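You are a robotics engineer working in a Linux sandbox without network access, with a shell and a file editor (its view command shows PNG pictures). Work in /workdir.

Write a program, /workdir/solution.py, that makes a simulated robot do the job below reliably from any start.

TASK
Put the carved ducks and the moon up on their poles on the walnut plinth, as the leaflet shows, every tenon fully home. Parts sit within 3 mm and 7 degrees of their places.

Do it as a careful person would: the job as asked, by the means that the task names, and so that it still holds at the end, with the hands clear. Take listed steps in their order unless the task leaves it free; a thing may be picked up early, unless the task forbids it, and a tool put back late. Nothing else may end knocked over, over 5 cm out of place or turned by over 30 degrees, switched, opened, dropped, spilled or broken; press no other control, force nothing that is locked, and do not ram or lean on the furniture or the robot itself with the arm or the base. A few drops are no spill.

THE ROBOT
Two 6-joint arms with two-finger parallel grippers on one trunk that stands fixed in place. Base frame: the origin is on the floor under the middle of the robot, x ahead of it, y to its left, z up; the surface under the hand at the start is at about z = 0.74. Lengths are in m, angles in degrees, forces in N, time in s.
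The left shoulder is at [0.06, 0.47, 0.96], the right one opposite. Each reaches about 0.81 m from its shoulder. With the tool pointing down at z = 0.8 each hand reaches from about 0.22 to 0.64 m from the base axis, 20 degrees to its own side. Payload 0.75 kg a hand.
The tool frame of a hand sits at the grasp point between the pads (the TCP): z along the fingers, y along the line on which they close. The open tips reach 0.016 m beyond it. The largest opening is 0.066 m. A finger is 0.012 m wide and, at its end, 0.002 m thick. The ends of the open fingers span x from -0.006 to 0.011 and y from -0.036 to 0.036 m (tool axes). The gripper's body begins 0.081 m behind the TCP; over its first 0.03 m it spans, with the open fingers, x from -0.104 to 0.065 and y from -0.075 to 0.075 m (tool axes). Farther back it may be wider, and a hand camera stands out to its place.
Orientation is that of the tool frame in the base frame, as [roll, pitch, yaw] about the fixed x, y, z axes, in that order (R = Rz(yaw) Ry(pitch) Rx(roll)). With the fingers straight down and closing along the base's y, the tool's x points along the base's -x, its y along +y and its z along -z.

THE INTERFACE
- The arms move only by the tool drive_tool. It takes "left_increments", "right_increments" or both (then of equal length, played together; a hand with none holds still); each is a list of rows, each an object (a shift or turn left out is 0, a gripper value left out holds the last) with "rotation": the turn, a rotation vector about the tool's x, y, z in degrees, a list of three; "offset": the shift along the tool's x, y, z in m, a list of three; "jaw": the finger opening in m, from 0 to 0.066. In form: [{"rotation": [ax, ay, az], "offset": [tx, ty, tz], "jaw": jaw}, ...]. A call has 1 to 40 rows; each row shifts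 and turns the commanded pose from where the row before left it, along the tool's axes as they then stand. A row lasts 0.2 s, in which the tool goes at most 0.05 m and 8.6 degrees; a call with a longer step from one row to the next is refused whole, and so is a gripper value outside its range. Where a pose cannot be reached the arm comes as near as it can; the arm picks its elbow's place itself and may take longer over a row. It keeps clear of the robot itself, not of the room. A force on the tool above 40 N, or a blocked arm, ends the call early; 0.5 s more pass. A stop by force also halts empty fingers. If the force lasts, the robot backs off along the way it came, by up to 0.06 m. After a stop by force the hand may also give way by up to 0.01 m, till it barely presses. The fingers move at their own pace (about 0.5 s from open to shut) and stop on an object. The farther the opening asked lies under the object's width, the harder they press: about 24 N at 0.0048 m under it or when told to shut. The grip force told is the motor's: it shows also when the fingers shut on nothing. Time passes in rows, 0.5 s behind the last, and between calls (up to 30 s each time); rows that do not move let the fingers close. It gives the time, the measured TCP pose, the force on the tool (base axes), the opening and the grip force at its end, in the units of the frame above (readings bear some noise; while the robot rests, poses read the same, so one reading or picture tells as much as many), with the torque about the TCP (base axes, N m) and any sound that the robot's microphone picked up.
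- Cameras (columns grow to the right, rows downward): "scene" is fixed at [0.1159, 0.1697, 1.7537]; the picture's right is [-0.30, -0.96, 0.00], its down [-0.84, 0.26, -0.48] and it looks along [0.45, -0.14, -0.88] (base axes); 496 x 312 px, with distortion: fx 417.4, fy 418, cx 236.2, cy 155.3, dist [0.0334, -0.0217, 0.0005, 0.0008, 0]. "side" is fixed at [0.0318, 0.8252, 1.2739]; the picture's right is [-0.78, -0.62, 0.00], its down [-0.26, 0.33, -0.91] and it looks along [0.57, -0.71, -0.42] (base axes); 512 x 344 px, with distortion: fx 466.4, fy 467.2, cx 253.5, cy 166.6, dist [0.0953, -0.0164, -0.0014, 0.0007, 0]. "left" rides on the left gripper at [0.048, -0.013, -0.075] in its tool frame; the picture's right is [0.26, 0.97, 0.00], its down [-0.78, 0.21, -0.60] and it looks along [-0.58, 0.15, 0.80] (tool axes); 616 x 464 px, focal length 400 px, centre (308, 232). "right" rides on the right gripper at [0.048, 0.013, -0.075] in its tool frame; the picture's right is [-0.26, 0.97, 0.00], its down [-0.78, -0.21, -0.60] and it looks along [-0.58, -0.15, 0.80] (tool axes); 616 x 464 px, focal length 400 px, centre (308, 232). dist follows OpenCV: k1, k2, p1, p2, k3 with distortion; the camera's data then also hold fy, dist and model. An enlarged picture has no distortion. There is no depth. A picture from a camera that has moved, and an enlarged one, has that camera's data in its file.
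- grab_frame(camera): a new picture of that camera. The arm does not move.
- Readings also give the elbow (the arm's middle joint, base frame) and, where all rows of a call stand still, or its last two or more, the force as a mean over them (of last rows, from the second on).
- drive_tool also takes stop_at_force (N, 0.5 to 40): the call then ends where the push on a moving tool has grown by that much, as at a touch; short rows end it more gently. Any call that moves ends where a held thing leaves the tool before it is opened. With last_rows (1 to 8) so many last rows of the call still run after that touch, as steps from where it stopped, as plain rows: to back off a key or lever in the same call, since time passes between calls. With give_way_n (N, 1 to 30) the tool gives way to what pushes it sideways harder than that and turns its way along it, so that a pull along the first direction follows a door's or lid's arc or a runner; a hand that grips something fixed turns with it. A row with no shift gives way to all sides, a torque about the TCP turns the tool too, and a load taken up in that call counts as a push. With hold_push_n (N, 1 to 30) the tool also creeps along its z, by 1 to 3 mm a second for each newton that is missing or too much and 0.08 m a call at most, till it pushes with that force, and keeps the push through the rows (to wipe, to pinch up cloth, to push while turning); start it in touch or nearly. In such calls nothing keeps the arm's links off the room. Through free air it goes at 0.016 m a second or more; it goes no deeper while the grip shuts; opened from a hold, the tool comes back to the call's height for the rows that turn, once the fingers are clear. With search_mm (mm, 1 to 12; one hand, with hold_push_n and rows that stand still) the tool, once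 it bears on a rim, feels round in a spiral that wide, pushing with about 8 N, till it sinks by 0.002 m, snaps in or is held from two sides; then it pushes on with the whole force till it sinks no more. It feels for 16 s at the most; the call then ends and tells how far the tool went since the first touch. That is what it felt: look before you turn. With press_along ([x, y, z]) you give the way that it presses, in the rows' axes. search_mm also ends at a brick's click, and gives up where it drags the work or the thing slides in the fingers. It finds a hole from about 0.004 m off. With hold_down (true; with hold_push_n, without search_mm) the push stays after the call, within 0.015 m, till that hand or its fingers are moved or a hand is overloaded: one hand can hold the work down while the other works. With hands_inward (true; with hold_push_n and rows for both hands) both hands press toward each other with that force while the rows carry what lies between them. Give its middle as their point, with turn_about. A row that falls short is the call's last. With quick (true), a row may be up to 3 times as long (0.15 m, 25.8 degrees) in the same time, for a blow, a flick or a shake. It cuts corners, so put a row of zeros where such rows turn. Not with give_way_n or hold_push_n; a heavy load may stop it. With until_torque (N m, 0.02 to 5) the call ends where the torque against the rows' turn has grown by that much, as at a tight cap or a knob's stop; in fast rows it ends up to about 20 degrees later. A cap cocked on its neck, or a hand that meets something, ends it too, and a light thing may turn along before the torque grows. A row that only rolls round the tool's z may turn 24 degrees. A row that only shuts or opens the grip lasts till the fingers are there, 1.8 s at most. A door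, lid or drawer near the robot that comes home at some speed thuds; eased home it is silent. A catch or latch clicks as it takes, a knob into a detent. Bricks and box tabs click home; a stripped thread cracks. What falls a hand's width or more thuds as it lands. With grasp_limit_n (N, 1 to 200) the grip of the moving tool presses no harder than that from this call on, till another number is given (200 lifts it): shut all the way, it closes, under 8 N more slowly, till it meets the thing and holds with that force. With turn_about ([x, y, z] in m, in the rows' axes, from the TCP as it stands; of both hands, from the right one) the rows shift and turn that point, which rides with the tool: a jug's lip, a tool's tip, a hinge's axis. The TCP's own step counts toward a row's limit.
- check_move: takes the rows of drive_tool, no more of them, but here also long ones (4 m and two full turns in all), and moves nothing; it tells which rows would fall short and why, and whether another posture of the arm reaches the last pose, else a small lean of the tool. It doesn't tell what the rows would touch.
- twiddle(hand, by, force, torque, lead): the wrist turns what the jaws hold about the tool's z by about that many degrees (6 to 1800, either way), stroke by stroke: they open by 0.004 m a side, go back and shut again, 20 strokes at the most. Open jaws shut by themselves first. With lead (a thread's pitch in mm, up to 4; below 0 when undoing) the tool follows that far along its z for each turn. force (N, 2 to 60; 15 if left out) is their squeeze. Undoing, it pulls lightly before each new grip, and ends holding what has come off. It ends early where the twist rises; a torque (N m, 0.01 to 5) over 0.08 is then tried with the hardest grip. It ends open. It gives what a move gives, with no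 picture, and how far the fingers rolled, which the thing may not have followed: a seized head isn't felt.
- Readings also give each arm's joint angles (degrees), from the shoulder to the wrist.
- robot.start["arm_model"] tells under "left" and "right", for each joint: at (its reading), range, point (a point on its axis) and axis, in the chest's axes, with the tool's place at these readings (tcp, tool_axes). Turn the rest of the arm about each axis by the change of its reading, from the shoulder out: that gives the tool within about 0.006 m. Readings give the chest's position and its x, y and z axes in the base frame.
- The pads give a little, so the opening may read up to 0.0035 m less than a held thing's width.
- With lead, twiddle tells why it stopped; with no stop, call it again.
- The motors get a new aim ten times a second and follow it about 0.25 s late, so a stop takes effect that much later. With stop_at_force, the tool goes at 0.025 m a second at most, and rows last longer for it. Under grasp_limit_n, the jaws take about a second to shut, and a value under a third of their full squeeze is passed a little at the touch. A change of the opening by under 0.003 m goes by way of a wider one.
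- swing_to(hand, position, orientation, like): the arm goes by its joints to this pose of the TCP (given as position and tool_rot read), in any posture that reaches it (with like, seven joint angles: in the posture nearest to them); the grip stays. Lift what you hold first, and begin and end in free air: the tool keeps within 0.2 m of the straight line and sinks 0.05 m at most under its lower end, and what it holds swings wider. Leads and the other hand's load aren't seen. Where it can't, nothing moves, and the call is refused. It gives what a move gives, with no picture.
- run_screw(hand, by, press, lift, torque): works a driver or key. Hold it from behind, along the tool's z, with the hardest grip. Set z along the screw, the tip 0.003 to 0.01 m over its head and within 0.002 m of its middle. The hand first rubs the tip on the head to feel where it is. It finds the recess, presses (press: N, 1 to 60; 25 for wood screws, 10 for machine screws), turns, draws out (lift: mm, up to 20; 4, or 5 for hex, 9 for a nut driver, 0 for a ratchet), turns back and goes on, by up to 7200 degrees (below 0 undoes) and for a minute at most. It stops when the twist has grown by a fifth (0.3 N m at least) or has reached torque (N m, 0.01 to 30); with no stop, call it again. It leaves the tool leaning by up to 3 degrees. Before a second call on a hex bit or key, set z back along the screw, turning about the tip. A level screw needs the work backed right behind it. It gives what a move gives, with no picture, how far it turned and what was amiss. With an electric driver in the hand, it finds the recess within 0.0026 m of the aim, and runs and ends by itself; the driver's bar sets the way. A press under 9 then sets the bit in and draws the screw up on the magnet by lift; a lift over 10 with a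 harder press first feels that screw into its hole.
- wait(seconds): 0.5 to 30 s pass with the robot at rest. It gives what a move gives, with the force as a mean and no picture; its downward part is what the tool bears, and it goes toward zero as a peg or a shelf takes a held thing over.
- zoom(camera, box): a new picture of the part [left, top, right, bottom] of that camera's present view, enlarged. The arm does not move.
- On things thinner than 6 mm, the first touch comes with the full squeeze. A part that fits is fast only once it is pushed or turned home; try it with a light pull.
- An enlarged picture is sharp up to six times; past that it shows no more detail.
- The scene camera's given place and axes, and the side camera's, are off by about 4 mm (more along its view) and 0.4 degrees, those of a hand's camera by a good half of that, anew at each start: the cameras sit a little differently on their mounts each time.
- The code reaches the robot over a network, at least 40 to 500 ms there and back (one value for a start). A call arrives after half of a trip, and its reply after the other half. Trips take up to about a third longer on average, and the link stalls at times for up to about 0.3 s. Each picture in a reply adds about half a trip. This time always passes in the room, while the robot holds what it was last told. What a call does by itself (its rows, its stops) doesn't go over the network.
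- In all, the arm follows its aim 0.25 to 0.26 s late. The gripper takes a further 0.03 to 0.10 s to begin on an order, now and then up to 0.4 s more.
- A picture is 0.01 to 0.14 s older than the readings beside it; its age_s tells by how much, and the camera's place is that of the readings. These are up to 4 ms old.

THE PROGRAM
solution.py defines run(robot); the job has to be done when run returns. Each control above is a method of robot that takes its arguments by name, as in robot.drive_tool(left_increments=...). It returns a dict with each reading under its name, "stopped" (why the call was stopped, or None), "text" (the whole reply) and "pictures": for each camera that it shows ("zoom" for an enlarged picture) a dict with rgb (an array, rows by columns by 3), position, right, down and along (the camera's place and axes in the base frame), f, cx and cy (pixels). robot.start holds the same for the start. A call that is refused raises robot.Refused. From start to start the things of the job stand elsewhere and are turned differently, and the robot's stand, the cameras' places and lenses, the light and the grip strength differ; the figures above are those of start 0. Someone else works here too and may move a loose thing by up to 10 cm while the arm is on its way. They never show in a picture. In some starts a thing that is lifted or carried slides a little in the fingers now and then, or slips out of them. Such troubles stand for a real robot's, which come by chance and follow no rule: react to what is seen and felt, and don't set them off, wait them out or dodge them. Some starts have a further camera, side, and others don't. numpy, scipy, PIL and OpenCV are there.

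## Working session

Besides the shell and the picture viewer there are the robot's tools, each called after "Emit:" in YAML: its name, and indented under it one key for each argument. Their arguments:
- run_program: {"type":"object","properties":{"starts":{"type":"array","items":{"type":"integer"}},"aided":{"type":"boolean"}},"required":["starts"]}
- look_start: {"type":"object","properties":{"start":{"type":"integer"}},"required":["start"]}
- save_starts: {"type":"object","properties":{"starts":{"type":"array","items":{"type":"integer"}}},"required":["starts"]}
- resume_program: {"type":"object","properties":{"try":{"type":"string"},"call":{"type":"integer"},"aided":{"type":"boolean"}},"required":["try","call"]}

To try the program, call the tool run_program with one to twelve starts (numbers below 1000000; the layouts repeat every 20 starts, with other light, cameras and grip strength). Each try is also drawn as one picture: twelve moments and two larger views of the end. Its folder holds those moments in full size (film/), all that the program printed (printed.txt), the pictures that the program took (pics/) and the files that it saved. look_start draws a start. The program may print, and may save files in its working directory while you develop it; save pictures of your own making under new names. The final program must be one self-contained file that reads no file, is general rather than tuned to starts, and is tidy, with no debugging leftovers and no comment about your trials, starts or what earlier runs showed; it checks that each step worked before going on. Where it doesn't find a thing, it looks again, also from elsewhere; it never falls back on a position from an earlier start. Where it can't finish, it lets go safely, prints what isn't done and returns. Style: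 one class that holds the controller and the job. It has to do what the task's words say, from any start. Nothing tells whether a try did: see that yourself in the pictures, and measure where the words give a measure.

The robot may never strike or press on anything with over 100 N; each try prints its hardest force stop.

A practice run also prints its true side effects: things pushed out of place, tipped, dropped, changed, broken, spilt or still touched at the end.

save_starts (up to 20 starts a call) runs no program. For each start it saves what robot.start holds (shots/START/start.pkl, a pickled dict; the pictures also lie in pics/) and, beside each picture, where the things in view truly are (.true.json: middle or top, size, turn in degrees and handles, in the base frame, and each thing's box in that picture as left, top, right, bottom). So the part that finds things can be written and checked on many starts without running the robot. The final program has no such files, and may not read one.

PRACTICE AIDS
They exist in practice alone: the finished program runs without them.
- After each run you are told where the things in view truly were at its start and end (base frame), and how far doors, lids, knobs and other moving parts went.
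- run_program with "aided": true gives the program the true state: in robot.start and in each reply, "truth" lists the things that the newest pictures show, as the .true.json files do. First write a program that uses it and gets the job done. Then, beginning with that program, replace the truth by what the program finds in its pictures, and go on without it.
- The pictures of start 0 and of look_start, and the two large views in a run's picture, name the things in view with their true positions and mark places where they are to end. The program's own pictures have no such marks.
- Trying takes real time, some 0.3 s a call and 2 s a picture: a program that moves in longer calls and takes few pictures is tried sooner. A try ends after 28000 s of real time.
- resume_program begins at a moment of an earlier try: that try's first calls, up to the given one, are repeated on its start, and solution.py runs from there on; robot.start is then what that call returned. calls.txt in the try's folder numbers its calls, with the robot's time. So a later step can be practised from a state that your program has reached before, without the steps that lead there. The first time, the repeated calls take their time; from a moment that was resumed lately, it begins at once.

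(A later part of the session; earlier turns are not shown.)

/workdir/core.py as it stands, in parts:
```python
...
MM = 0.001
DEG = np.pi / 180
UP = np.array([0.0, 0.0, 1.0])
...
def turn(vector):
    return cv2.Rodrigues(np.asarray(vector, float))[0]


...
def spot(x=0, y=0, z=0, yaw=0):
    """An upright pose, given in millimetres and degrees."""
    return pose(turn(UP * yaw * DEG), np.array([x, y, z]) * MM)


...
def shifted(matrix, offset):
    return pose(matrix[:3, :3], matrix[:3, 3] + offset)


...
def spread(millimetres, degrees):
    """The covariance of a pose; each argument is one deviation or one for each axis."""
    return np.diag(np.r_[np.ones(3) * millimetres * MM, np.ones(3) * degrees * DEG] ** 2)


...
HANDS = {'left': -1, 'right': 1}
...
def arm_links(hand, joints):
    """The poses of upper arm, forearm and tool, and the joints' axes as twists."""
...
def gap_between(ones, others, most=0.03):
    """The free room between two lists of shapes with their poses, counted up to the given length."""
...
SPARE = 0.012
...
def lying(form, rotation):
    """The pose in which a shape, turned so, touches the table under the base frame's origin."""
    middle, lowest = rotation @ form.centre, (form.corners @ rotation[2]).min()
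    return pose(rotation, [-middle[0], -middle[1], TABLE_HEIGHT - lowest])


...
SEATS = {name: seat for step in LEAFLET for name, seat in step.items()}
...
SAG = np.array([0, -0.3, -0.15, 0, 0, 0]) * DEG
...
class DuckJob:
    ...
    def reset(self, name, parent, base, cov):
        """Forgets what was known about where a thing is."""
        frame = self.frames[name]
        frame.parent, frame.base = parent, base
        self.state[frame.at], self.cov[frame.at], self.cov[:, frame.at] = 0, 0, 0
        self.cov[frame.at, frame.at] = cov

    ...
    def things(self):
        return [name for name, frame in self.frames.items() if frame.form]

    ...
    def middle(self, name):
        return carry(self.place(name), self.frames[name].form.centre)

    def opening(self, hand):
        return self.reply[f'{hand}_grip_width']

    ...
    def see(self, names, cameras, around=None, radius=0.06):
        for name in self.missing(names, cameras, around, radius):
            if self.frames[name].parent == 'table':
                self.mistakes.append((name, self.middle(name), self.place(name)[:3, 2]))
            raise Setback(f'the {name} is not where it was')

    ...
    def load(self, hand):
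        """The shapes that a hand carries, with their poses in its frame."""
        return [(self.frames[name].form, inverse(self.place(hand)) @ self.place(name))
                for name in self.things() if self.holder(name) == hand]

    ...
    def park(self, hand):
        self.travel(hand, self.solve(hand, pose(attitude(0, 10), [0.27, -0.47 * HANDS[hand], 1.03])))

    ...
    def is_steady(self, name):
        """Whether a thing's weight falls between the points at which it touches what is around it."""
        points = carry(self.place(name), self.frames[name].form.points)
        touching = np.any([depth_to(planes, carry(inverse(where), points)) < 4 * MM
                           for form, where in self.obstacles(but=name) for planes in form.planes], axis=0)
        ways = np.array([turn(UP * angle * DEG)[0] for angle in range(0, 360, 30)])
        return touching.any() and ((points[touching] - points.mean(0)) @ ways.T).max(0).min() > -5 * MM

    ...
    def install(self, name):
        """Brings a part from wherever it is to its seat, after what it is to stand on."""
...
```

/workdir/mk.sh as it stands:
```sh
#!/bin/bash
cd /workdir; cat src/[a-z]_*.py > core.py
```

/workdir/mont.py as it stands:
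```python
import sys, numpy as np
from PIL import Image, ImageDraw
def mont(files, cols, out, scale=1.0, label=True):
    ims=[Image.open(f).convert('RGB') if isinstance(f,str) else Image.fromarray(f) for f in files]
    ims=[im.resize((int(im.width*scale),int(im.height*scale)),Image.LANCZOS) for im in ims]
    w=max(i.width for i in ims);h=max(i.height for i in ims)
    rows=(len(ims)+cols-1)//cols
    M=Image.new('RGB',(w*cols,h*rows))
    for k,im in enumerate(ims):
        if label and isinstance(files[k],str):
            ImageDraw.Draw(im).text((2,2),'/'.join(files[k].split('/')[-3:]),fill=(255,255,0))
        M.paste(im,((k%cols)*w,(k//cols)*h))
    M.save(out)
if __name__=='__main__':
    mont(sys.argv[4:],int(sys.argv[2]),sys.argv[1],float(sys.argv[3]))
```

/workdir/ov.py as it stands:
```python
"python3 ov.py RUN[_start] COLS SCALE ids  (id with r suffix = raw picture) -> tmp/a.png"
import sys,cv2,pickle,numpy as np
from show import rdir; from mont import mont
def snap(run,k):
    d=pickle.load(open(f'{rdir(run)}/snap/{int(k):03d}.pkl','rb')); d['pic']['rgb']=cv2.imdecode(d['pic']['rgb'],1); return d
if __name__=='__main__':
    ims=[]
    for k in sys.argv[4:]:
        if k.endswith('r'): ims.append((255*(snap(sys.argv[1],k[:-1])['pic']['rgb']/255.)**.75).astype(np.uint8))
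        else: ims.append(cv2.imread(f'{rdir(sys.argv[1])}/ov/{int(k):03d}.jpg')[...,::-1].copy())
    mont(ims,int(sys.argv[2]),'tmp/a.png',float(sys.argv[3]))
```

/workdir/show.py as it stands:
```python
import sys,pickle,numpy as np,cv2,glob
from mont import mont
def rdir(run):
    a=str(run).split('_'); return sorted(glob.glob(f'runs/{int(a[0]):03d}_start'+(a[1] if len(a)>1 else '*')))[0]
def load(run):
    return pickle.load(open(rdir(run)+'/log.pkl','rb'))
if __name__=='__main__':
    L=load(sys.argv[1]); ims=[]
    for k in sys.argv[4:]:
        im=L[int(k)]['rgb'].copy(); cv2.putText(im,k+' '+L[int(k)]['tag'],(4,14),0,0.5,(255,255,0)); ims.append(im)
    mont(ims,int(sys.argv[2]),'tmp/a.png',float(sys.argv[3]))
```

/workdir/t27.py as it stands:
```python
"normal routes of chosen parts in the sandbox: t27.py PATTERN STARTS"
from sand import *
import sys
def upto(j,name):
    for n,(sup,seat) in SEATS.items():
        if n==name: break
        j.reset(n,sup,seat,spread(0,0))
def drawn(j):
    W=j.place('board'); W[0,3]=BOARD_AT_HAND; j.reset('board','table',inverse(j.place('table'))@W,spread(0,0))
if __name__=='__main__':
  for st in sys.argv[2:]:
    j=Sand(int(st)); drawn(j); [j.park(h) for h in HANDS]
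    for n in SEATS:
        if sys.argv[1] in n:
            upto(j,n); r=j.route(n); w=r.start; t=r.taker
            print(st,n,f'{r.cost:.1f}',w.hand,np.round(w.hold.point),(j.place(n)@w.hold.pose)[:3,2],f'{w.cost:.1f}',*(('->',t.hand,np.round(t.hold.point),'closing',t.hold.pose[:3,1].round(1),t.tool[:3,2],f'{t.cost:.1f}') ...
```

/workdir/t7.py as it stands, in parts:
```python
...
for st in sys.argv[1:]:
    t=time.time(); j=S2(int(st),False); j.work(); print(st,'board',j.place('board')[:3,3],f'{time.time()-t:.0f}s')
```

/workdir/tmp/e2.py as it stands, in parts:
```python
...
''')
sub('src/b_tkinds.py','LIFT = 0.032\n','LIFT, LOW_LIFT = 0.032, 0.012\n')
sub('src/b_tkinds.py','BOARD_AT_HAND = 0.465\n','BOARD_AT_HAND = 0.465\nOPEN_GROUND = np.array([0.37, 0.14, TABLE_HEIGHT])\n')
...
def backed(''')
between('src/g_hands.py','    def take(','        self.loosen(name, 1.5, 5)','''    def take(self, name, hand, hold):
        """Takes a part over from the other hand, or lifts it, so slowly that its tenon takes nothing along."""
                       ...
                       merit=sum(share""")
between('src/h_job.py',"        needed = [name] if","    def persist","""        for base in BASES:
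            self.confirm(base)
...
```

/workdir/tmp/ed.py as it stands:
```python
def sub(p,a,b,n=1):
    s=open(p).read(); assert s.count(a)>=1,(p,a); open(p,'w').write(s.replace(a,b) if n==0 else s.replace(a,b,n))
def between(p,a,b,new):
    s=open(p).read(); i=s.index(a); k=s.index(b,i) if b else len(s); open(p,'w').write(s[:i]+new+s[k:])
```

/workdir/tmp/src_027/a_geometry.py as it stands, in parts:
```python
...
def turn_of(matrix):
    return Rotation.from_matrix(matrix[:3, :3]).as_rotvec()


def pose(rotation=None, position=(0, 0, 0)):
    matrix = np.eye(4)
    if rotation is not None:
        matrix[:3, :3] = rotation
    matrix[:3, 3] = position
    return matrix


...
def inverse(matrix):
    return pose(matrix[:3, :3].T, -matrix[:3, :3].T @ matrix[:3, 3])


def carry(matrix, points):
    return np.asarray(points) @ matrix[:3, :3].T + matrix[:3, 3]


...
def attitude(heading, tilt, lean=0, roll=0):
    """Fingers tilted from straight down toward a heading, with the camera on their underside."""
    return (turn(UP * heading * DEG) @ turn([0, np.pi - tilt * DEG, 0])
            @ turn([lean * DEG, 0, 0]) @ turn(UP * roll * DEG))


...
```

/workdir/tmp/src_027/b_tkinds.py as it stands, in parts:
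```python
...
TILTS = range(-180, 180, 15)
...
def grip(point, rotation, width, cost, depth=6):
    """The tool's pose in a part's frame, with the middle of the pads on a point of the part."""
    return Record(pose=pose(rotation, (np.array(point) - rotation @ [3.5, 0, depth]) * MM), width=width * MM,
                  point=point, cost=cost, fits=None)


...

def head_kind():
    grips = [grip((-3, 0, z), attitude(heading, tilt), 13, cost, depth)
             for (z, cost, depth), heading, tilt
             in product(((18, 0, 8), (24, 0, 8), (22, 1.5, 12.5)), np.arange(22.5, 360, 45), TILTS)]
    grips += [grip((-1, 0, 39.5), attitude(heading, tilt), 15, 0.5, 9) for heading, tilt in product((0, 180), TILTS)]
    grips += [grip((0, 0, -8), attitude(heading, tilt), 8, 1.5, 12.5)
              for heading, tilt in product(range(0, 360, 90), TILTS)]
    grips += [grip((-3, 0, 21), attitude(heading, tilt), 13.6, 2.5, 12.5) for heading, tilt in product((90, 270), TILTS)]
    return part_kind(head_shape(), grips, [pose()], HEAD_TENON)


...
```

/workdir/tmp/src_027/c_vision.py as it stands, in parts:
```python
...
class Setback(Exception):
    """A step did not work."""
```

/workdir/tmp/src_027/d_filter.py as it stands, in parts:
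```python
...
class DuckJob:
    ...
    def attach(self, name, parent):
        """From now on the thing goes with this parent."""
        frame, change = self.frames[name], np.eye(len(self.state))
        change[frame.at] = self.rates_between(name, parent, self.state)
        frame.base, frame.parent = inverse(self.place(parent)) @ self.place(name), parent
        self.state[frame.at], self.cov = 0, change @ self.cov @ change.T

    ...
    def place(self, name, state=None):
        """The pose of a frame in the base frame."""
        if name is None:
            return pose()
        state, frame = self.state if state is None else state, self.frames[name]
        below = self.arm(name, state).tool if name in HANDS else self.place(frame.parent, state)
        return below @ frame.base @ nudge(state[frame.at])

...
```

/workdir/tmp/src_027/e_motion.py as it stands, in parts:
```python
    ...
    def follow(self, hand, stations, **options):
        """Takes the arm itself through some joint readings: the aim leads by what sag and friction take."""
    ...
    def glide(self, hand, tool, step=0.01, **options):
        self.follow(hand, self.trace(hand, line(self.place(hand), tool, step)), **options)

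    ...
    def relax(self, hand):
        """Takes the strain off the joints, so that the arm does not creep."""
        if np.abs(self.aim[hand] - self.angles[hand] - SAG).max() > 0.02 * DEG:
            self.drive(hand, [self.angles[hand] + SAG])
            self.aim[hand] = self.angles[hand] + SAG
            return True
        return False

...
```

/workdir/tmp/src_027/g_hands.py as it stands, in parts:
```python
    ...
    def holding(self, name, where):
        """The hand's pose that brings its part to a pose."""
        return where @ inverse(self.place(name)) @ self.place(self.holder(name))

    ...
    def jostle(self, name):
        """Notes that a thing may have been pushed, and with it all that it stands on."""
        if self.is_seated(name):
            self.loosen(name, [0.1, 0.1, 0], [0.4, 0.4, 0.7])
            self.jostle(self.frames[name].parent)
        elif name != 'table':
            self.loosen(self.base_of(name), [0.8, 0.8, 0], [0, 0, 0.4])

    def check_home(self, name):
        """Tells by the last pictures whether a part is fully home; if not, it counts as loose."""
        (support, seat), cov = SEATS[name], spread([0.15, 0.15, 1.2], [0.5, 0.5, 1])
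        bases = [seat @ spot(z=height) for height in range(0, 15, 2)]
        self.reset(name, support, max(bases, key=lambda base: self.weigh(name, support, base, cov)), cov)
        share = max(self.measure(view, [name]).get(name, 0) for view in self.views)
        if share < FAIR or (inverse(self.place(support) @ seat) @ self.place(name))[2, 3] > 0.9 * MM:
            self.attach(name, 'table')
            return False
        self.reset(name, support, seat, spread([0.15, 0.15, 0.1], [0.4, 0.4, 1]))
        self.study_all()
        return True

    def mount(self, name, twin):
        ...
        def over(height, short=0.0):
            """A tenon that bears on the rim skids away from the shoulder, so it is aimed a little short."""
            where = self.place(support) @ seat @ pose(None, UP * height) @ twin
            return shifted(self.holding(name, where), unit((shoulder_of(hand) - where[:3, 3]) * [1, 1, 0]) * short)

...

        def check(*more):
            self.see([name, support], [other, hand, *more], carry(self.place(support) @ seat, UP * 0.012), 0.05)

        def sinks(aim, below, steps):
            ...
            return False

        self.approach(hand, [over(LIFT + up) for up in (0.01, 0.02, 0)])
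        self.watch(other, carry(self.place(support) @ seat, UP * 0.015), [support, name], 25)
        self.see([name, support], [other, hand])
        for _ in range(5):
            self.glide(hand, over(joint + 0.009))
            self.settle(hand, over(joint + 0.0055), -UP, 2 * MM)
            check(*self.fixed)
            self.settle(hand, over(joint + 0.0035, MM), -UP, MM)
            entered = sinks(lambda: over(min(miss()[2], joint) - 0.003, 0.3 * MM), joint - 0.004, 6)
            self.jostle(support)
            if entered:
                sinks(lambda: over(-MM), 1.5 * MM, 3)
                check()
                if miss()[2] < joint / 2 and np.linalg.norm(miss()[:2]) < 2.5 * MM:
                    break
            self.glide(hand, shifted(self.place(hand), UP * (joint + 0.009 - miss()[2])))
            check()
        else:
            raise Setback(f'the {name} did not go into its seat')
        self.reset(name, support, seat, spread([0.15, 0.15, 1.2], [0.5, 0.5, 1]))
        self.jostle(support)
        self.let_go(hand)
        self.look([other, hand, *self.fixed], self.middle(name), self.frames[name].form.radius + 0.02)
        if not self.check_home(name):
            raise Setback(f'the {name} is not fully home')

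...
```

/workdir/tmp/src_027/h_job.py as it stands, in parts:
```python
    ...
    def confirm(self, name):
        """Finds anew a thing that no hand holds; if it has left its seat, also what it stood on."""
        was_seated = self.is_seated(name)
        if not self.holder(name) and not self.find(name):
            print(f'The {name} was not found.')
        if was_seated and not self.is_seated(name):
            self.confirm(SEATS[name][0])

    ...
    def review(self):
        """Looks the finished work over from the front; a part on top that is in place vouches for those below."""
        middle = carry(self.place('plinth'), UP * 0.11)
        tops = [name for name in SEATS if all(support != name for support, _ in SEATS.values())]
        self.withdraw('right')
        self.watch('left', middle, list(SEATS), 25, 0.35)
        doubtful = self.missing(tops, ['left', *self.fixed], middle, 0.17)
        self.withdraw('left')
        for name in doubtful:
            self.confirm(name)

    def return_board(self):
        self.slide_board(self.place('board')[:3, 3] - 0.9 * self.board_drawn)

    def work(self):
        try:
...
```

```bash
cd /workdir; python3 t27.py head 0 3 7 8 | cut -c1-170; python3 - <<'E'
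from ed import *
between('src/b_tkinds.py',"def head_kind():","    grips += [grip((-1, 0, 39.5)","""def head_kind():
    grips = [grip((-3, 0, z), attitude(heading, tilt), 13, cost, depth)
             for (z, cost, depth), heading, tilt
             in product(((18, 0, 8), (24, 0, 8), (22, 1.5, 12.5)), range(0, 360, 45), TILTS)]
""")
sub('src/b_tkinds.py',"    grips += [grip((-3, 0, 21), attitude(heading, tilt), 13.6, 2.5, 12.5) for heading, tilt in product((90, 270), TILTS)]\n","")
E
./mk.sh; echo; python3 t27.py head 0 3 7 8 | cut -c1-170
```

```text
0 pale head 8.5 right [-1.  0. 40.] [-0.    0.5  -0.87] 1.2 -> left [-3  0 18] closing [-0.9  0.4  0. ] [ 0.95 -0.3  -0.  ] 2.4
0 cherry head 7.0 right [-1.  0. 40.] [ 0.  0. -1.] 1.0 -> left [-3  0 18] closing [0.9 0.4 0. ] [ 0.89  0.46 -0.  ] 0.8
0 walnut head 7.7 right [-1.  0. 40.] [ 0.  0. -1.] 1.0 -> left [-3  0 18] closing [0.9 0.4 0. ] [ 0.89  0.46 -0.  ] 1.5
0 black head 9.9 right [-1.  0. 40.] [ 0.    0.26 -0.97] 1.3 -> left [-3  0 21] closing [-1.  0.  0.] [ 1.    0.09 -0.  ] 3.0
3 pale head 3.0 right [-3  0 24] [-0.27 -0.65 -0.71] 2.1
3 cherry head 7.0 right [-1.  0. 40.] [ 0.  0. -1.] 1.0 -> left [-3  0 18] closing [0.9 0.4 0. ] [ 0.94  0.33 -0.  ] 0.8
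3 walnut head 7.8 right [-1.  0. 40.] [ 0.  0. -1.] 1.0 -> left [-3  0 18] closing [0.9 0.4 0. ] [ 0.94  0.33 -0.  ] 1.5
3 black head 10.0 right [-1.  0. 40.] [ 0.    0.26 -0.97] 1.3 -> left [-3  0 21] closing [-1.  0.  0.] [ 1.   -0.05 -0.  ] 3.1
7 pale head 3.3 right [-3  0 24] [-0.27 -0.65 -0.71] 2.1
7 cherry head 7.0 right [-1.  0. 40.] [ 0.    0.5  -0.87] 1.1 -> left [-3  0 18] closing [0.9 0.4 0. ] [ 0.97  0.23 -0.  ] 0.8
7 walnut head 7.8 right [-1.  0. 40.] [ 0.  0. -1.] 1.0 -> left [-3  0 18] closing [0.9 0.4 0. ] [ 0.97  0.23 -0.  ] 1.5
7 black head 9.9 right [-1.  0. 40.] [ 0.    0.26 -0.97] 1.3 -> left [-3  0 21] closing [-1.  0.  0.] [ 0.99 -0.16 -0.  ] 3.1
8 pale head 8.6 right [-1.  0. 40.] [-0.    0.5  -0.87] 1.2 -> left [-3  0 18] closing [-0.9  0.4  0. ] [ 0.92 -0.38 -0.  ] 2.5
8 cherry head 7.0 right [-1.  0. 40.] [ 0.  0. -1.] 1.0 -> left [-3  0 18] closing [0.9 0.4 0. ] [ 0.92  0.38 -0.  ] 0.8
8 walnut head 7.8 right [-1.  0. 40.] [ 0.  0. -1.] 1.0 -> left [-3  0 18] closing [0.9 0.4 0. ] [ 0.92  0.38 -0.  ] 1.5
8 black head 9.9 right [-1.  0. 40.] [ 0.    0.26 -0.97] 1.3 -> left [-3  0 21] closing [-1.  0.  0.] [ 1. -0. -0.] 3.0

0 pale head 7.9 right [-1.  0. 40.] [-0.    0.71 -0.71] 1.1 -> left [-3  0 18] closing [-1.  0.  0.] [ 1.    0.09 -0.  ] 2.1
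0 cherry head 6.8 right [-1.  0. 40.] [-0.   -0.26 -0.97] 1.0 -> left [-3  0 18] closing [ 1. -0.  0.] [ 1.    0.09 -0.  ] 0.9
0 walnut head 6.9 right [-1.  0. 40.] [-0.   -0.26 -0.97] 1.1 -> left [-3  0 18] closing [ 1. -0.  0.] [ 1.    0.09 -0.  ] 0.9
0 black head 7.6 right [-1.  0. 40.] [ 0. -0. -1.] 1.3 -> left [-3  0 18] closing [-1.  0.  0.] [ 1.    0.09 -0.  ] 0.9
3 pale head 5.3 right [-3  0 18] [ 0.   -0.87 -0.5 ] 3.2
3 cherry head 6.9 right [-1.  0. 40.] [-0.   -0.26 -0.97] 1.0 -> left [-3  0 18] closing [ 1. -0.  0.] [ 1.   -0.05 -0.  ] 0.9
3 walnut head 7.0 right [-1.  0. 40.] [-0.   -0.26 -0.97] 1.1 -> left [-3  0 18] closing [ 1. -0.  0.] [ 1.   -0.05 -0.  ] 1.0
3 black head 7.6 right [-1.  0. 40.] [ 0. -0. -1.] 1.3 -> left [-3  0 18] closing [-1.  0.  0.] [ 1.   -0.05 -0.  ] 0.9
7 pale head 4.8 right [-3  0 24] [ 0.   -0.87 -0.5 ] 3.2
7 cherry head 7.0 right [-1.  0. 40.] [-0.   -0.26 -0.97] 1.0 -> left [-3  0 18] closing [ 1. -0.  0.] [ 0.99 -0.16 -0.  ] 1.0
7 walnut head 7.3 right [-1.  0. 40.] [-0.   -0.26 -0.97] 1.1 -> left [-3  0 18] closing [ 1. -0.  0.] [ 0.99 -0.16 -0.  ] 1.3
7 black head 7.7 right [-1.  0. 40.] [ 0. -0. -1.] 1.3 -> left [-3  0 18] closing [-1.  0.  0.] [ 0.99 -0.16 -0.  ] 0.9
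8 pale head 7.6 right [-1.  0. 40.] [-0.    0.71 -0.71] 1.1 -> left [-3  0 18] closing [-1.  0.  0.] [ 1. -0. -0.] 1.8
8 cherry head 6.9 right [-1.  0. 40.] [-0.   -0.26 -0.97] 1.0 -> left [-3  0 18] closing [ 1. -0.  0.] [ 1. -0. -0.] 0.9
8 walnut head 7.0 right [-1.  0. 40.] [-0.   -0.26 -0.97] 1.1 -> left [-3  0 18] closing [ 1. -0.  0.] [ 1. -0. -0.] 1.0
8 black head 7.6 right [-1.  0. 40.] [ 0. -0. -1.] 1.3 -> left [-3  0 18] closing [-1.  0.  0.] [ 1. -0. -0.] 0.9
```

```bash
cd /workdir; python3 - <<'E'
from ed import *
between('src/g_hands.py','    def check_home(self','        (support, seat), cov','''    def home_of(self, name):
        """The place of a part on the plinth, free of the play in the joints under it."""
        return self.home_of(SEATS[name][0]) @ SEATS[name][1] if name in SEATS else self.place(name)

    def check_home(self, name):
        """Tells by the last pictures whether a part is fully home; if not, it counts as loose."""
''')
sub('src/g_hands.py','''            where = self.place(support) @ seat @ pose(None, UP * height) @ twin
''','''            where = pose(self.home_of(name)[:3, :3], carry(self.place(support) @ seat, UP * height)) @ twin
''')
sub('src/g_hands.py','''        def check(*more):
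            self.see([name, support], [other, hand, *more], carry(self.place(support) @ seat, UP * 0.012), 0.05)
''','''        def check(names, *more):
            self.see(names, [other, hand, *more], carry(self.place(support) @ seat, UP * 0.012), 0.05)
''')
sub('src/g_hands.py',"check(*self.fixed)","check([name, support], *self.fixed)")
sub('src/g_hands.py',"                check()\n                if miss","                check([name])\n                if miss")
sub('src/g_hands.py',"            check()\n        else:\n            raise Setback(f'the {name} did not go into its seat')\n","""            check([name, support])
        else:
            raise Setback(f'the {name} did not go into its seat')
        if abs(turn_of(inverse(self.home_of(name) @ twin) @ self.place(name))[2]) > 2 * DEG:
            self.glide(hand, self.holding(name, self.home_of(name) @ twin), pace=0.1)
            self.jostle(support)
""")
sub('src/h_job.py','''        for name in doubtful:
            self.confirm(name)
''','''        for name in doubtful:
            self.confirm(name)
        for name in filter(self.is_seated, tops):
            off, centre = inverse(self.home_of(name)) @ self.place(name), self.frames[name].form.centre
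            if np.linalg.norm(carry(off, centre) - centre) > 3 * MM or np.linalg.norm(turn_of(off)) > 7 * DEG:
                self.attach(name, 'table')
''')
E
./mk.sh; grep -vE "^Setback|checkpoint" runs/026_start49/printed.txt | cut -c1-170 | head -24; awk '/found middle pole True table/{f=1} f' runs/026_start49/notes.txt | cut -c1-150 | head -14
```

```text
[0] plan {'middleP': (0, 0.98), 'cherryB': (0, 0.48), 'walnutH': (0, 0.97), 'blackH': (0, 0.69)}
[56] STOP dropped on purpose []
[56] t=91 FAIL install middle pole Setback('the left arm was stopped on its way') drive:900<follow:911<travel:1102<approach:1482<mount:1663<install:1710
[106] t=162 FAIL install middle pole Setback('the middle pole is not where it was') see:1014<check:1654<mount:1675<install:1710
[158] t=242 FAIL install middle pole Setback('the middle pole is not where it was') see:1014<check:1654<mount:1675<install:1710
[190] found middle pole True table [357.85 113.34 747.3 ] z [0.34 0.94 0.01] pics 3
[205] STOP stopped in row 5 (left hand): the force on the tool passed its limit at 40 N (the readings are from after the stop); the commanded pose is now the measured one
[205] t=322 FAIL install middle pole Setback('the left arm was stopped on its way') drive:900<follow:911<settle:934<grasp:1498<take:1509<install:1705
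[205] GIVEN UP middle pole
[743] STOP dropped on purpose []
[743] t=1186 FAIL install cherry body Setback('the cherry body slipped out of the fingers') drive:898<follow:911<travel:1102<approach:1482<install:1707
[774] found cherry body True table [522.26 -97.05 768.9 ] z [-0.01  0.    1.  ] pics 10
[952] STOP dropped on purpose []
[952] t=1534 FAIL install walnut head Setback('the walnut head slipped out of the fingers') drive:898<follow:911<travel:1102<approach:1482<install:1707
[984] found walnut head True table [307.42  38.47 745.68] z [ 0.93  0.38 -0.01] pics 10
[1083] STOP dropped on purpose []
[1083] t=1731 FAIL install black head Setback('the black head slipped out of the fingers') drive:898<follow:911<travel:1102<approach:1482<install:1707
[1115] found black head True table [234.52  79.24 745.1 ] z [ 0.99 -0.11 -0.03] pics 10
[1115] NO GRIP black head
[1115] t=1768 FAIL install black head Setback('the black head lies where the fingers cannot get at it') rake_stroke:1573<rake:1580<install:1703
[1140] found black head True table [234.45  79.35 744.79] z [ 0.99 -0.11 -0.02] pics 3
[1140] NO GRIP black head
[1140] t=1796 FAIL install black head Setback('the black head lies where the fingers cannot get at it') rake_stroke:1573<rake:1580<install:1703
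[1164] found black head True table [234.49  79.25 744.52] z [ 0.99 -0.11 -0.02] pics 3
[190] found middle pole True table [357.85 113.34 747.3 ] z [0.34 0.94 0.01] pics 3
[190] checkpoint i_middle_pole_3
[190] ===== install middle pole t=291
[190] route middle pole 11.6s cost 6.0 left (0, 0, 66.5) [-0.13 -0.48 -0.87]
[190] grasp middle pole left
[194] pic 77 left f400 0.9s middleP:78
[198] pic 78 left f400 0.8s middleP:81
[205] STOP stopped in row 5 (left hand): the force on the tool passed its limit at 40 N (the readings are from after the stop); the commanded pose is 
[205] t=322 FAIL install middle pole Setback('the left arm was stopped on its way') drive:900<follow:911<settle:934<grasp:1498<take:1509<install:1705
[205] GIVEN UP middle pole
[207] checkpoint i_longest_pole_4
[207] ===== install longest pole t=328
[207] route longest pole 8.1s cost 1.7 left (0, 0, np.float64(103.75)) [ 0.49 -0.03 -0.87]
[207] grasp longest pole left
```

```bash
cd /workdir; cat > t40.py <<'E'
import pickle,sys
from core import *
np.set_printoptions(precision=1,suppress=True,linewidth=220)
f=open(f'runs/{sys.argv[1]}/data.pkl','rb'); a,b=map(int,sys.argv[2:4])
while True:
    try: d=pickle.load(f)
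    except EOFError: break
    if a<=d['n']<=b:
        h=d['h']; print(d['n'],h,'at',arm_links(h,d['q']).tool[:3,3]*1000,'aim-at',(arm_links(h,d['aim']-SAG).tool[:3,3]-arm_links(h,d['q']).tool[:3,3])*1000,'F',np.array(d['F']),'q',d['q']/DEG,round(d['w']*1000,1))
E
python3 t40.py 026_start49 191 206; grep -A8 -E "^#205 " runs/026_start49/replies.txt | cut -c1-200; python3 ov.py 26_49 2 1 77 78
```

```text
191 left at [370.9 170.7 807.1] aim-at [ 3.6 -3.4  0.6] F [-5.1  3.4  2.1] q [ 29.6  29.3 106.8  44.3  49.6  69.5] 28.2
192 left at [370.4 170.6 807.1] aim-at [ 0.5  0.1 -0. ] F [-2.7  2.1 -0.4] q [ 29.6  29.3 106.8  44.3  49.8  69.6] 28.2
193 right at [ 270.3 -472.5 1026.2] aim-at [0.1 0.6 0.1] F [-2.8  2.4 -0.3] q [  1.  -37.3 130.   -1.8  74.4  -4.6] 66.2
195 left at [366.3 160.2 787.2] aim-at [-4.7  0.4 -4.6] F [-1.2  1.   1.8] q [ 31.   32.2 106.9  47.5  46.8  67.9] 28.2
196 left at [366.2 159.7 786.8] aim-at [0.1 0.5 0.4] F [ 0.6 -0.8 -2.2] q [ 31.1  32.2 106.9  47.6  46.7  68. ] 28.2
197 right at [ 270.4 -472.6 1026.3] aim-at [0. 0. 0.] F [-2.1  2.7 -1. ] q [  1.  -37.3 130.   -1.8  74.4  -4.6] 66.2
199 left at [367.4 156.4 782.9] aim-at [-2.9 -2.8 -5.9] F [-4.4  3.2  2.8] q [ 31.4  33.1 106.4  48.3  46.2  67.5] 28.2
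200 left at [362.5 144.2 762.3] aim-at [-0.5 -1.1 -3.7] F [-6.6  6.2  7.2] q [ 33.2  36.4 105.5  50.6  43.8  65.9] 28.3
201 left at [363.5 143.6 762.1] aim-at [-1.4 -2.7 -7. ] F [-8.1  9.5 12.6] q [ 33.2  36.5 105.4  50.9  43.6  65.4] 29.2
202 left at [363.7 143.6 762.1] aim-at [-1.6 -2.7 -7. ] F [-10.8  12.6  17.3] q [ 33.1  36.5 105.4  51.   43.6  65.5] 29.1
203 left at [364.2 143.4 762.3] aim-at [-2.1 -2.5 -7.2] F [-12.2  15.9  25.2] q [ 33.1  36.5 105.4  51.   43.6  65.5] 29.7
204 left at [364.4 143.5 762.3] aim-at [-2.3 -2.6 -7.2] F [-12.   17.5  28. ] q [ 33.1  36.5 105.2  50.7  43.7  65.8] 30.2
205 left at [365.2 142.8 762.2] aim-at [0. 0. 0.] F [ 1.3 -0.8  2.9] q [ 33.1  36.6 105.1  51.   43.8  65.3] 30.4
206 left at [ 254.3  473.8 1031.2] aim-at [-0.1 -0.9  0.1] F [ 4.2 -1.8  2.6] q [ -3.2 -35.3 127.1   2.1  82.8  -0.1] 30.7
#205 drive_tool []
time_s: 322.1
left_position: [0.3652, 0.1428, 0.7622]
left_tool_rot: [177.5, -33.1, -107.4]
left_contact_force: [1.3, -0.8, 2.9]
left_torque: [-0.04, 0.19, -0.04]
left_grip_width: 0.0304
left_finger_force: 0.1
left_joint angles: [33.1, 36.7, 0.0, 105.0, 51.0, 43.7, 65.3]
```

View /workdir/tmp/a.png

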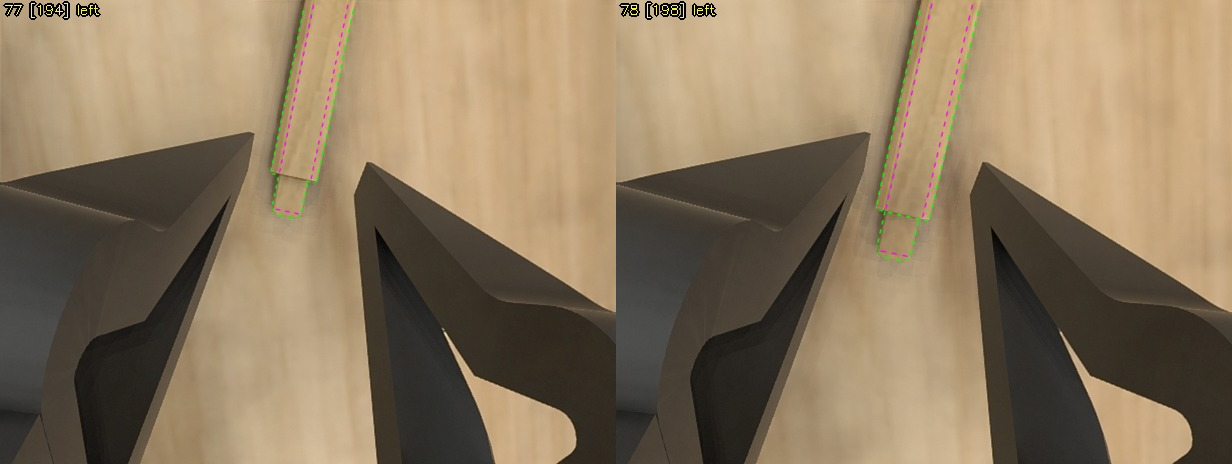

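```bash
cd /workdir; cat > t41.py <<'E'
import pickle,sys,glob
from core import *
np.set_printoptions(precision=1,suppress=True,linewidth=220)
allF=[]; G=[]
for d in sorted(glob.glob('runs/027_start*')):
    f=open(d+'/data.pkl','rb'); D=[]
    while True:
        try: D.append(pickle.load(f))
        except EOFError: break
    run=[]
    for x in D:
        T=arm_links(x['h'],x['q']).tool; F=np.array(x['F']); allF.append((np.linalg.norm(F),d[-2:],x['n']))
        moving=np.abs(x['aim']-x['q']-SAG).max()>.3*DEG and not x['k'].get('jaw')==0
        if run and moving and run[-1][0]==x['h'] and run[-1][1]==x['n']-1 and np.linalg.norm(run[-1][2][:3,3]-T[:3,3])<.004: run.append((x['h'],x['n'],T,F))
        else: run=[(x['h'],x['n'],T,F)] if moving else []
        if len(run)>2:
            p=[-r[3]@T[:3,2] for r in run[1:]]; G.append((round(p[-1]-min(p),1),d[-2:],x['n'],np.round(p,1)))
print(len(allF),[(round(a,1),b,c) for a,b,c in sorted(allF)[-8:]],np.percentile([a[0] for a in allF],[50,90,99]))
print(len(G)); [print(g) for g in sorted(G,key=lambda g:-g[0])[:10]]
E
python3 t41.py
```

```text
8003 [(np.float64(19.1), '62', 357), (np.float64(19.3), '68', 329), (np.float64(19.4), '62', 348), (np.float64(19.7), '66', 819), (np.float64(20.1), '66', 818), (np.float64(20.3), '66', 829), (np.float64(20.6), '66', 816), (np.float64(21.3), '66', 833)] [ 4.5 10.2 15.8]
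389
(np.float64(15.6), '60', 75, array([-8. ,  7.6]))
(np.float64(15.1), '68', 1090, array([ 7.6, -5.9,  8.1,  9.1,  9.2]))
(np.float64(14.9), '66', 78, array([ 2.8,  0.3,  8.3, -8.4,  6.5]))
(np.float64(14.9), '68', 1089, array([ 7.6, -5.9,  8. ,  9. ]))
(np.float64(14.0), '68', 1088, array([ 7.6, -5.9,  8.1]))
(np.float64(11.7), '62', 843, array([-3.3,  8.4]))
(np.float64(10.7), '69', 512, array([-2.1,  8.7]))
(np.float64(8.8), '68', 287, array([-1.3,  7.5]))
(np.float64(8.8), '69', 437, array([-1. , -1.5,  0.4,  0.4,  1.8,  1.9,  1.6,  0.6,  2.7,  7.3]))
(np.float64(8.0), '66', 76, array([2.8, 0.3, 8.3]))
```

```bash
cd /workdir; python3 - <<'E'
from ed import *
between('src/e_motion.py','        for tried in range(tries):\n            self.follow(hand, [wanted','    def relax(self','''        for tried in range(tries):
            before = self.place(hand)[:3, 3] - tool[:3, 3]
            self.follow(hand, [wanted - sense * 0.3 * DEG, wanted - sense * 0.15 * DEG, wanted])
            miss = self.place(hand)[:3, 3] - tool[:3, 3]
            if np.linalg.norm(miss - way * (miss @ way) / 2) < tolerance * (1 + 0.3 * tried):
                break
            blocked = miss @ way < min(before @ way + 0.5 * MM, -MM)
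            if tried and blocked and way @ self.reply[f'{hand}_contact_force'] < -13:
                return self.glide(hand, shifted(self.place(hand), miss * (tried + 1)))

''')
E
./mk.sh; sed -n '/def settle/,/def relax/p' core.py | head -20
cat > t28.py <<'E'
"sandbox drop recovery: t28.py PATTERN k0 k1   (each k = one random landing)"
from sand import *
from t27 import upto,drawn
import sys,traceback
class S3(Sand):
    def take(s,n,h,g): s.log.append(f'{h[0]}{np.round(g.point).astype(int).tolist()}{g.width*1000:.0f}'.replace(' ','')); super().take(n,h,g)
    def rake(s,n): s.log.append('rake'); super().rake(n)
    def lay_aside(s,n): s.log.append('aside'); super().lay_aside(n)
    def mount(s,n,t): s.log.append('mount'); super().mount(n,t)
    def suppose(s,n,p,W):
        super().suppose(n,p,W)
    def drive(s,hand,stations,jaw=None,**k):
        if jaw is not None: s.reply[hand+'_grip_width']=jaw or s.opening(hand)-SPARE-MM
        return True
def case(k,pattern,cls=S3):
    g=np.random.default_rng(k); j=cls(int(g.integers(20))); j.log=[]; names=[n for n in SEATS if pattern in n]; n=names[g.integers(len(names))]
    upto(j,n)
    if list(SEATS).index(n)>2: drawn(j)
    [j.park(h) for h in HANDS]; kind=j.kinds[n]; j.reset(n,'table',spot(z=9000),spread(0,0)); ob=[(j.frames[m].form,j.place(m)) for m in j.things() if m!=n]
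    while True:
        xy=(g.uniform(.42,.67),g.uniform(0,.52)) if 'pole' in n or n=='moon' else (g.uniform(.24,.6),g.uniform(-.22,.3))
        W=shifted(lying(kind.form,turn(UP*g.uniform(0,6.3))@kind.rests[g.integers(len(kind.rests))])@kind.twins[g.integers(len(kind.twins))],np.r_[xy,0])
        for up in (0,9,25,37):
            V=shifted(W,UP*up*MM); j.suppose(n,'table',V)
            if gap_between([(kind.form,shifted(V,UP*.001))],ob,MM)>0 and j.is_steady(n): return j,n
if __name__=='__main__':
  for k in range(int(sys.argv[2]),int(sys.argv[3])) if len(sys.argv)==4 else map(int,sys.argv[2].split(',')):
    j,n=case(k,sys.argv[1]); t=time.time(); p=j.middle(n); z=j.place(n)[:3,2]
    try: j.install(n); r='ok'
    except Setback as e: r='FAIL '+str(e).replace(f'the {n} ','')
    print(k,n,(p*1000).round().astype(int),z.round(1),' '.join(j.log),r,f'{time.time()-t:.0f}s',flush=True)
E
(timeout 560 python3 t28.py moon 0 12 > tmp/m.txt 2>&1 &) ; timeout 560 python3 t28.py head 100 112 | cut -c1-200; cut -c1-200 tmp/m.txt
```

```text
    def settle(self, hand, tool, way, tolerance, tries=7):
        """Comes to a pose with every joint already turning as the next move, along way, will need."""
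        wanted, onward = self.trace(hand, [tool, shifted(tool, way * 5 * MM)])
        sense = np.where(onward - wanted > -0.01 * DEG, 1, -1)
        for tried in range(tries):
            before = self.place(hand)[:3, 3] - tool[:3, 3]
            self.follow(hand, [wanted - sense * 0.3 * DEG, wanted - sense * 0.15 * DEG, wanted])
            miss = self.place(hand)[:3, 3] - tool[:3, 3]
            if np.linalg.norm(miss - way * (miss @ way) / 2) < tolerance * (1 + 0.3 * tried):
                break
            blocked = miss @ way < min(before @ way + 0.5 * MM, -MM)
            if tried and blocked and way @ self.reply[f'{hand}_contact_force'] < -13:
                return self.glide(hand, shifted(self.place(hand), miss * (tried + 1)))

    def relax(self, hand):
100 black head [455 -70 754] [-0.1  1.   0. ] r[0,0,-8]8 l[-3,0,18]13 mount ok 8s
101 black head [369 188 745] [ 0.4 -0.9  0. ] l[0,0,-8]8 r[-3,0,18]13 mount ok 7s
102 pale head [451 208 745] [0.9 0.5 0. ] l[-3,0,22]13 mount ok 4s
103 cherry head [ 321 -125  754] [0.9 0.5 0. ] l[-3,0,24]13 mount ok 5s
104 black head [ 489 -108  754] [-0.6  0.8  0. ] r[0,0,-8]8 l[-3,0,18]13 mount ok 8s
105 walnut head [ 597 -170  754] [-0.2  1.   0. ] rake r[0,0,-8]8 l[-3,0,24]13 mount ok 9s
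106 black head [ 255 -156  745] [0. 1. 0.] rake rake l[-3,0,22]13 mount ok 16s
107 walnut head [412  41 745] [ 1.  -0.3  0. ] l[-3,0,22]13 mount ok 6s
108 black head [267  28 745] [-0.5 -0.9  0. ] l[-3,0,22]13 mount ok 5s
109 walnut head [543 170 782] [0.8 0.6 0. ] rake FAIL lies where the fingers cannot get at it 9s
110 black head [424 151 745] [-0.2  1.   0. ] l[0,0,-8]8 r[-1,0,40]15 mount ok 10s
111 pale head [301  43 745] [ 0.7 -0.7  0. ] l[0,0,-8]8 r[-3,0,24]13 mount ok 7s
0 moon [487  21 786] [ 0.1 -1.   0. ] l[0,0,23]51 r[0,0,23]18 l[0,0,23]18 mount ok 8s
1 moon [658  75 749] [-0.3 -1.   0. ] rake FAIL lies where the fingers cannot get at it 0s
2 moon [495 423 774] [ 0.5 -0.8  0. ] l[0,0,23]51 mount ok 3s
3 moon [444 225 749] [0.1 1.  0. ] l[0,0,23]51 mount ok 3s
4 moon [572 196 786] [-0.9 -0.3  0. ] rake l[0,0,23]51 mount ok 9s
5 moon [622 268 749] [1.  0.2 0. ] l[0,0,23]51 mount ok 3s
6 moon [506 192 786] [0.7 0.7 0. ] l[0,0,23]51 mount ok 3s
7 moon [495 454 774] [ 0. -1.  0.] l[0,0,23]51 mount ok 3s
8 moon [667 166 749] [-1.  -0.3  0. ] rake FAIL lies where the fingers cannot get at it 1s
9 moon [599 476 774] [-0.8 -0.7  0. ] l[0,0,23]51 mount ok 3s
10 moon [548  71 786] [-0.9  0.4  0. ] l[0,0,23]51 mount ok 4s
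11 moon [457 483 749] [ 0.4 -0.9  0. ] l[0,0,23]51 mount ok 3s
```

```bash
cd /workdir; (timeout 570 python3 t28.py pole 200 236 > tmp/m.txt 2>&1 &) ; timeout 570 python3 t28.py body 300 340 | cut -c1-200; sleep 5; cut -c1-200 tmp/m.txt
```

```text
300 black body [426  69 758] [0. 0. 1.] l[10,0,14]31 r[-12,0,14]28 mount ok 7s
301 walnut body [245  83 754] [-0.8 -0.4 -0.4] r[9,0,14]33 l[26,0,15]28 mount ok 6s
302 cherry body [329 147 754] [ 0.9 -0.1 -0.4] l[26,0,15]28 mount ok 4s
303 pale body [390 200 755] [ 0.5  0.1 -0.9] l[9,0,14]33 r[-12,0,14]28 mount ok 6s
304 black body [ 382 -102  764] [ 0.5 -0.3 -0.9] r[-3,0,14]31 l[26,0,15]28 mount ok 11s
305 black body [462 265 754] [-0.1 -0.  -1. ] l[10,0,14]31 r[-12,0,14]28 mount ok 8s
306 pale body [546 290 795] [0. 0. 1.] l[-3,0,14]31 r[22,0,14]31 l[-12,0,14]28 mount ok 15s
307 black body [483 122 791] [ 0.4  0.8 -0.4] l[9,0,14]33 r[22,0,14]31 l[-3,0,14]31 mount ok 19s
308 black body [437 222 754] [ 0.1  0.9 -0.4] l[26,0,15]28 mount ok 3s
309 pale body [262 292 754] [ 0.7 -0.6 -0.4] l[26,0,15]28 r[10,0,14]31 mount ok 8s
310 black body [329   9 754] [ 0.9 -0.2 -0.4] l[26,0,15]28 r[-12,0,14]28 mount ok 12s
311 pale body [443 114 754] [-0.8  0.4 -0.4] l[26,0,15]28 mount ok 3s
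312 black body [370  72 758] [0. 0. 1.] l[17,0,14]31 r[-12,0,14]28 mount ok 11s
313 black body [407 185 758] [0. 0. 1.] l[17,0,14]31 r[-12,0,14]28 mount ok 9s
314 cherry body [565  54 791] [-0.6 -0.7 -0.4] rake FAIL lies where the fingers cannot get at it 5s
315 cherry body [ 381 -103  764] [-0.5  0.1 -0.9] r[9,0,14]33 l[26,0,15]28 mount ok 7s
316 cherry body [260 281 754] [ 0.2 -0.9 -0.4] l[-12,0,14]28 mount ok 6s
317 cherry body [315 292 755] [ 0.5  0.2 -0.9] l[9,0,14]33 r[-12,0,14]28 l[26,0,15]28 mount ok 13s
318 cherry body [515 275 792] [-0.3  0.4 -0.9] l[26,0,15]28 mount ok 6s
319 pale body [367 127 754] [-0.8  0.5 -0.4] l[26,0,15]28 mount ok 3s
320 cherry body [ 492 -115  763] [-0.6  0.7 -0.4] r[26,0,15]28 l[-12,0,14]28 mount ok 9s
321 black body [372 280 754] [ 0.1 -0.  -1. ] l[17,0,14]31 r[-12,0,14]28 mount ok 8s
322 walnut body [411 -77 767] [0. 0. 1.] r[22,0,14]31 l[-3,0,14]31 mount ok 8s
323 walnut body [541 286 791] [-0.9  0.2 -0.4] l[26,0,15]28 r[10,0,14]31 l[26,0,15]28 mount ok 23s
324 pale body [426 220 755] [ 0.5 -0.1 -0.9] l[9,0,14]33 r[-12,0,14]28 mount ok 9s
325 walnut body [377 118 754] [-0.1 -0.1 -1. ] r[-3,0,14]31 l[22,0,14]31 mount ok 9s
326 pale body [430 232 754] [ 0.1 -0.  -1. ] l[22,0,14]31 r[-12,0,14]28 mount ok 7s
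327 black body [321  84 754] [ 0.1  0.1 -1. ] l[17,0,14]31 r[-12,0,14]28 mount ok 11s
328 cherry body [379 180 755] [ 0.4 -0.3 -0.9] l[9,0,14]33 r[-12,0,14]28 l[26,0,15]28 mount ok 14s
329 pale body [496 264 791] [-0.5 -0.8 -0.4] l[26,0,15]28 r[3,0,14]31 l[26,0,15]28 mount ok 15s
330 cherry body [263  -6 755] [-0.   0.5 -0.9] r[9,0,14]33 l[-12,0,14]28 mount ok 8s
331 walnut body [401 196 758] [0. 0. 1.] l[10,0,14]31 mount ok 3s
332 pale body [350 299 754] [-0.9  0.2 -0.4] l[26,0,15]28 r[9,0,14]33 mount ok 6s
333 cherry body [ 535 -183  779] [ 0.9  0.3 -0.4] r[9,0,14]33 l[-12,0,14]28 mount ok 18s
334 walnut body [364  83 754] [-0.1  0.9 -0.4] l[26,0,15]28 mount ok 3s
335 walnut body [273 -34 758] [0. 0. 1.] l[10,0,14]31 mount ok 4s
336 cherry body [359 281 755] [-0.1  0.5 -0.9] l[9,0,14]33 r[26,0,15]28 l[-12,0,14]28 mount ok 14s
337 pale body [345 184 758] [0. 0. 1.] l[17,0,14]31 r[-12,0,14]28 mount ok 6s
338 cherry body [299 228 758] [0. 0. 1.] l[10,0,14]31 r[26,0,15]28 l[9,0,14]33 mount ok 11s
339 walnut body [402 -72 764] [-0.3 -0.4 -0.9] rake r[9,0,14]33 l[26,0,15]28 mount ok 10s
200 short pole [558 274 787] [-1. -0.  0.] l[0,0,35]19 r[0,0,10]16 mount ok 14s
201 shortest pole [550  79 787] [-0.5 -0.9 -0. ] rake l[0,0,14]19 mount ok 18s
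202 longest pole [531 424 773] [-0.9  0.4  0. ] l[0,0,26]16 mount ok 8s
203 short pole [506  45 787] [-0.6  0.8  0. ] r[0,0,60]16 l[0,0,27]16 mount ok 12s
204 long pole [470  31 787] [-0.6 -0.8 -0. ] l[0,0,77]16 mount ok 6s
205 shortest pole [454 241 748] [ 0.6 -0.8 -0. ] l[0,0,14]16 mount ok 9s
206 shortest pole [447 441 750] [ 1.  -0.1 -0. ] l[0,0,14]19 mount ok 4s
207 longest pole [540 438 773] [-1.  -0.2 -0. ] l[0,0,135]16 mount ok 6s
208 shortest pole [618 441 775] [-0.9 -0.4  0. ] l[0,0,22]19 mount ok 4s
209 longest pole [605 395 775] [-0.9 -0.5  0. ] l[0,0,119]19 mount ok 6s
210 short pole [591 216 785] [-0.7 -0.7  0. ] rake l[0,0,60]16 mount ok 13s
211 long pole [669 483 775] [-0.9  0.4  0. ] l[0,0,43]19 mount ok 6s
212 long pole [494 251 787] [ 0.5  0.9 -0. ] l[0,0,10]16 mount ok 8s
213 short pole [596 210 787] [ 1.   0.1 -0. ] rake FAIL lies where the fingers cannot get at it 13s
214 middle pole [525  25 785] [ 0.6  0.8 -0. ] r[0,0,10]19 mount ok 5s
215 shortest pole [431 517 748] [0.8 0.6 0. ] l[0,0,14]16 mount ok 9s
216 shortest pole [603 183 785] [-0.6  0.8 -0. ] rake l[0,0,31]16 mount ok 18s
217 shortest pole [601 380 773] [ 0.8 -0.5  0. ] l[0,0,10]19 mount ok 8s
218 shortest pole [570 415 759] [ 0.1 -1.  -0. ] l[0,0,14]19 mount ok 5s
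219 short pole [624  21 750] [ 0.3 -1.  -0. ] rake FAIL lies where the fingers cannot get at it 2s
220 shortest pole [498 405 773] [0.8 0.7 0. ] l[0,0,10]19 mount ok 7s
221 long pole [529 181 785] [0.9 0.4 0. ] l[0,0,10]19 mount ok 6s
222 longest pole [540 203 787] [ 1.  -0.2  0. ] l[0,0,10]16 mount ok 4s
223 shortest pole [522 351 773] [ 0.9  0.4 -0. ] l[0,0,14]16 mount ok 12s
224 long pole [548  56 787] [-1.   0.2 -0. ] l[0,0,60]19 mount ok 6s
225 short pole [528 519 759] [ 0.6 -0.8 -0. ] l[0,0,35]19 r[0,0,10]19 l[0,0,43]16 mount ok 18s
226 short pole [595 494 775] [ 1.  -0.3  0. ] l[0,0,10]16 mount ok 6s
227 long pole [507  29 787] [-0.6  0.8 -0. ] l[0,0,110]16 mount ok 6s
228 short pole [499 208 787] [0.8 0.5 0. ] l[0,0,21]19 mount ok 10s
229 shortest pole [649   3 748] [-0.9 -0.3  0. ] rake FAIL lies where the fingers cannot get at it 1s
230 middle pole [549 475 757] [ 0.  1. -0.] rake FAIL lies where the fingers cannot get at it 18s
231 long pole [467 217 785] [ 0.8  0.6 -0. ] l[0,0,10]16 mount ok 8s
232 long pole [489 180 785] [0.7 0.7 0. ] l[0,0,10]16 mount ok 6s
233 middle pole [565  58 785] [-0.4 -0.9 -0. ] r[0,0,66]16 l[0,0,40]16 mount ok 25s
234 shortest pole [533 147 787] [ 0.9 -0.5  0. ] l[0,0,14]19 mount ok 8s
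235 long pole [438  35 748] [-0.6  0.8 -0. ] l[0,0,84]16 mount ok 5s
```

```bash
cd /workdir; awk 'length>120{print FILENAME":"FNR": "$0}' src/*.py; python3 -m pyflakes core.py 2>&1 | head; python3 - <<'E'
import re,ast
s=open('/workdir/core.py').read(); t=ast.parse(s)
names=[n.name for n in ast.walk(t) if isinstance(n,(ast.FunctionDef,ast.ClassDef))]+[x.id for n in t.body if isinstance(n,ast.Assign) for tt in n.targets for x in ast.walk(tt) if isinstance(x,ast.Name)]
print('used once:',[n for n in names if len(re.findall(r'\b'+n+r'\b',s))<2])
attrs=set(re.findall(r'self\.(\w+)',s)); print([a for a in attrs if len(re.findall(r'self\.'+a+r'\b',s))<2 and f'def {a}(' not in s])
print('no docstring:',[n.name for n in ast.walk(t) if isinstance(n,ast.FunctionDef) and not ast.get_docstring(n) and n.end_lineno-n.lineno>6])
E
python3 - <<'E'
import pickle,cv2,numpy as np,sys
sys.path.insert(0,'/workdir')
from mont import mont
ims=[]
for st in range(20):
    p=pickle.load(open(f'/workdir/shots/{st}/start.pkl','rb'))['pictures']['scene']['rgb']; ims.append(cv2.resize(p[0:135,40:290],None,fx=1.5,fy=1.5,interpolation=cv2.INTER_CUBIC))
mont(ims,4,'/workdir/tmp/a.png',1)
E
```

```text
src/b_shapes.py:30:                   crease=crease * DEG, drawn=owners[keep] < 0, planes=planes, corners=corners, points=np.r_[middle[keep], corners],
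src/d_filter.py:42:             self.add(name, 'table', spot(z=AWAY / MM), spread(0, 0), BASES[name]() if name in BASES else self.kinds[name].form)
src/e_motion.py:169:         edges = outline_of(self.frames[name].form, inverse(self.place(f'{view.camera} camera')) @ self.place(name), view)
src/e_plan.py:48:             way = UP + inward * unit(shoulder_of(hand) - tool[:3, 3]) - back * tool[:3, 2] + self.chance.normal(0, 0.2, 3)
src/f_search.py:33:                 [lying(form, turn(UP * yaw * DEG) @ rest) for yaw in range(0, 360, 15) for rest in self.kinds[name].rests])
src/f_search.py:35:         cells = [np.r_[centre[:2] + np.array(cell) * stride, 0] for cell in product((-1, 0, 1), range(-across, across + 1))]
src/g_hands.py:146:             places = [spot(*point, height) @ lying(kind.form, rotation) for point, rotation in product(OPEN_SPOTS, turns)]
python3.13: No module named pyflakes
used once: ['run', '__init__']
[]
no docstring: ['plinth_shape', 'pole_kind', 'body_kind', 'head_kind', '__init__', 'work', 'free', 'onward', 'search']
```

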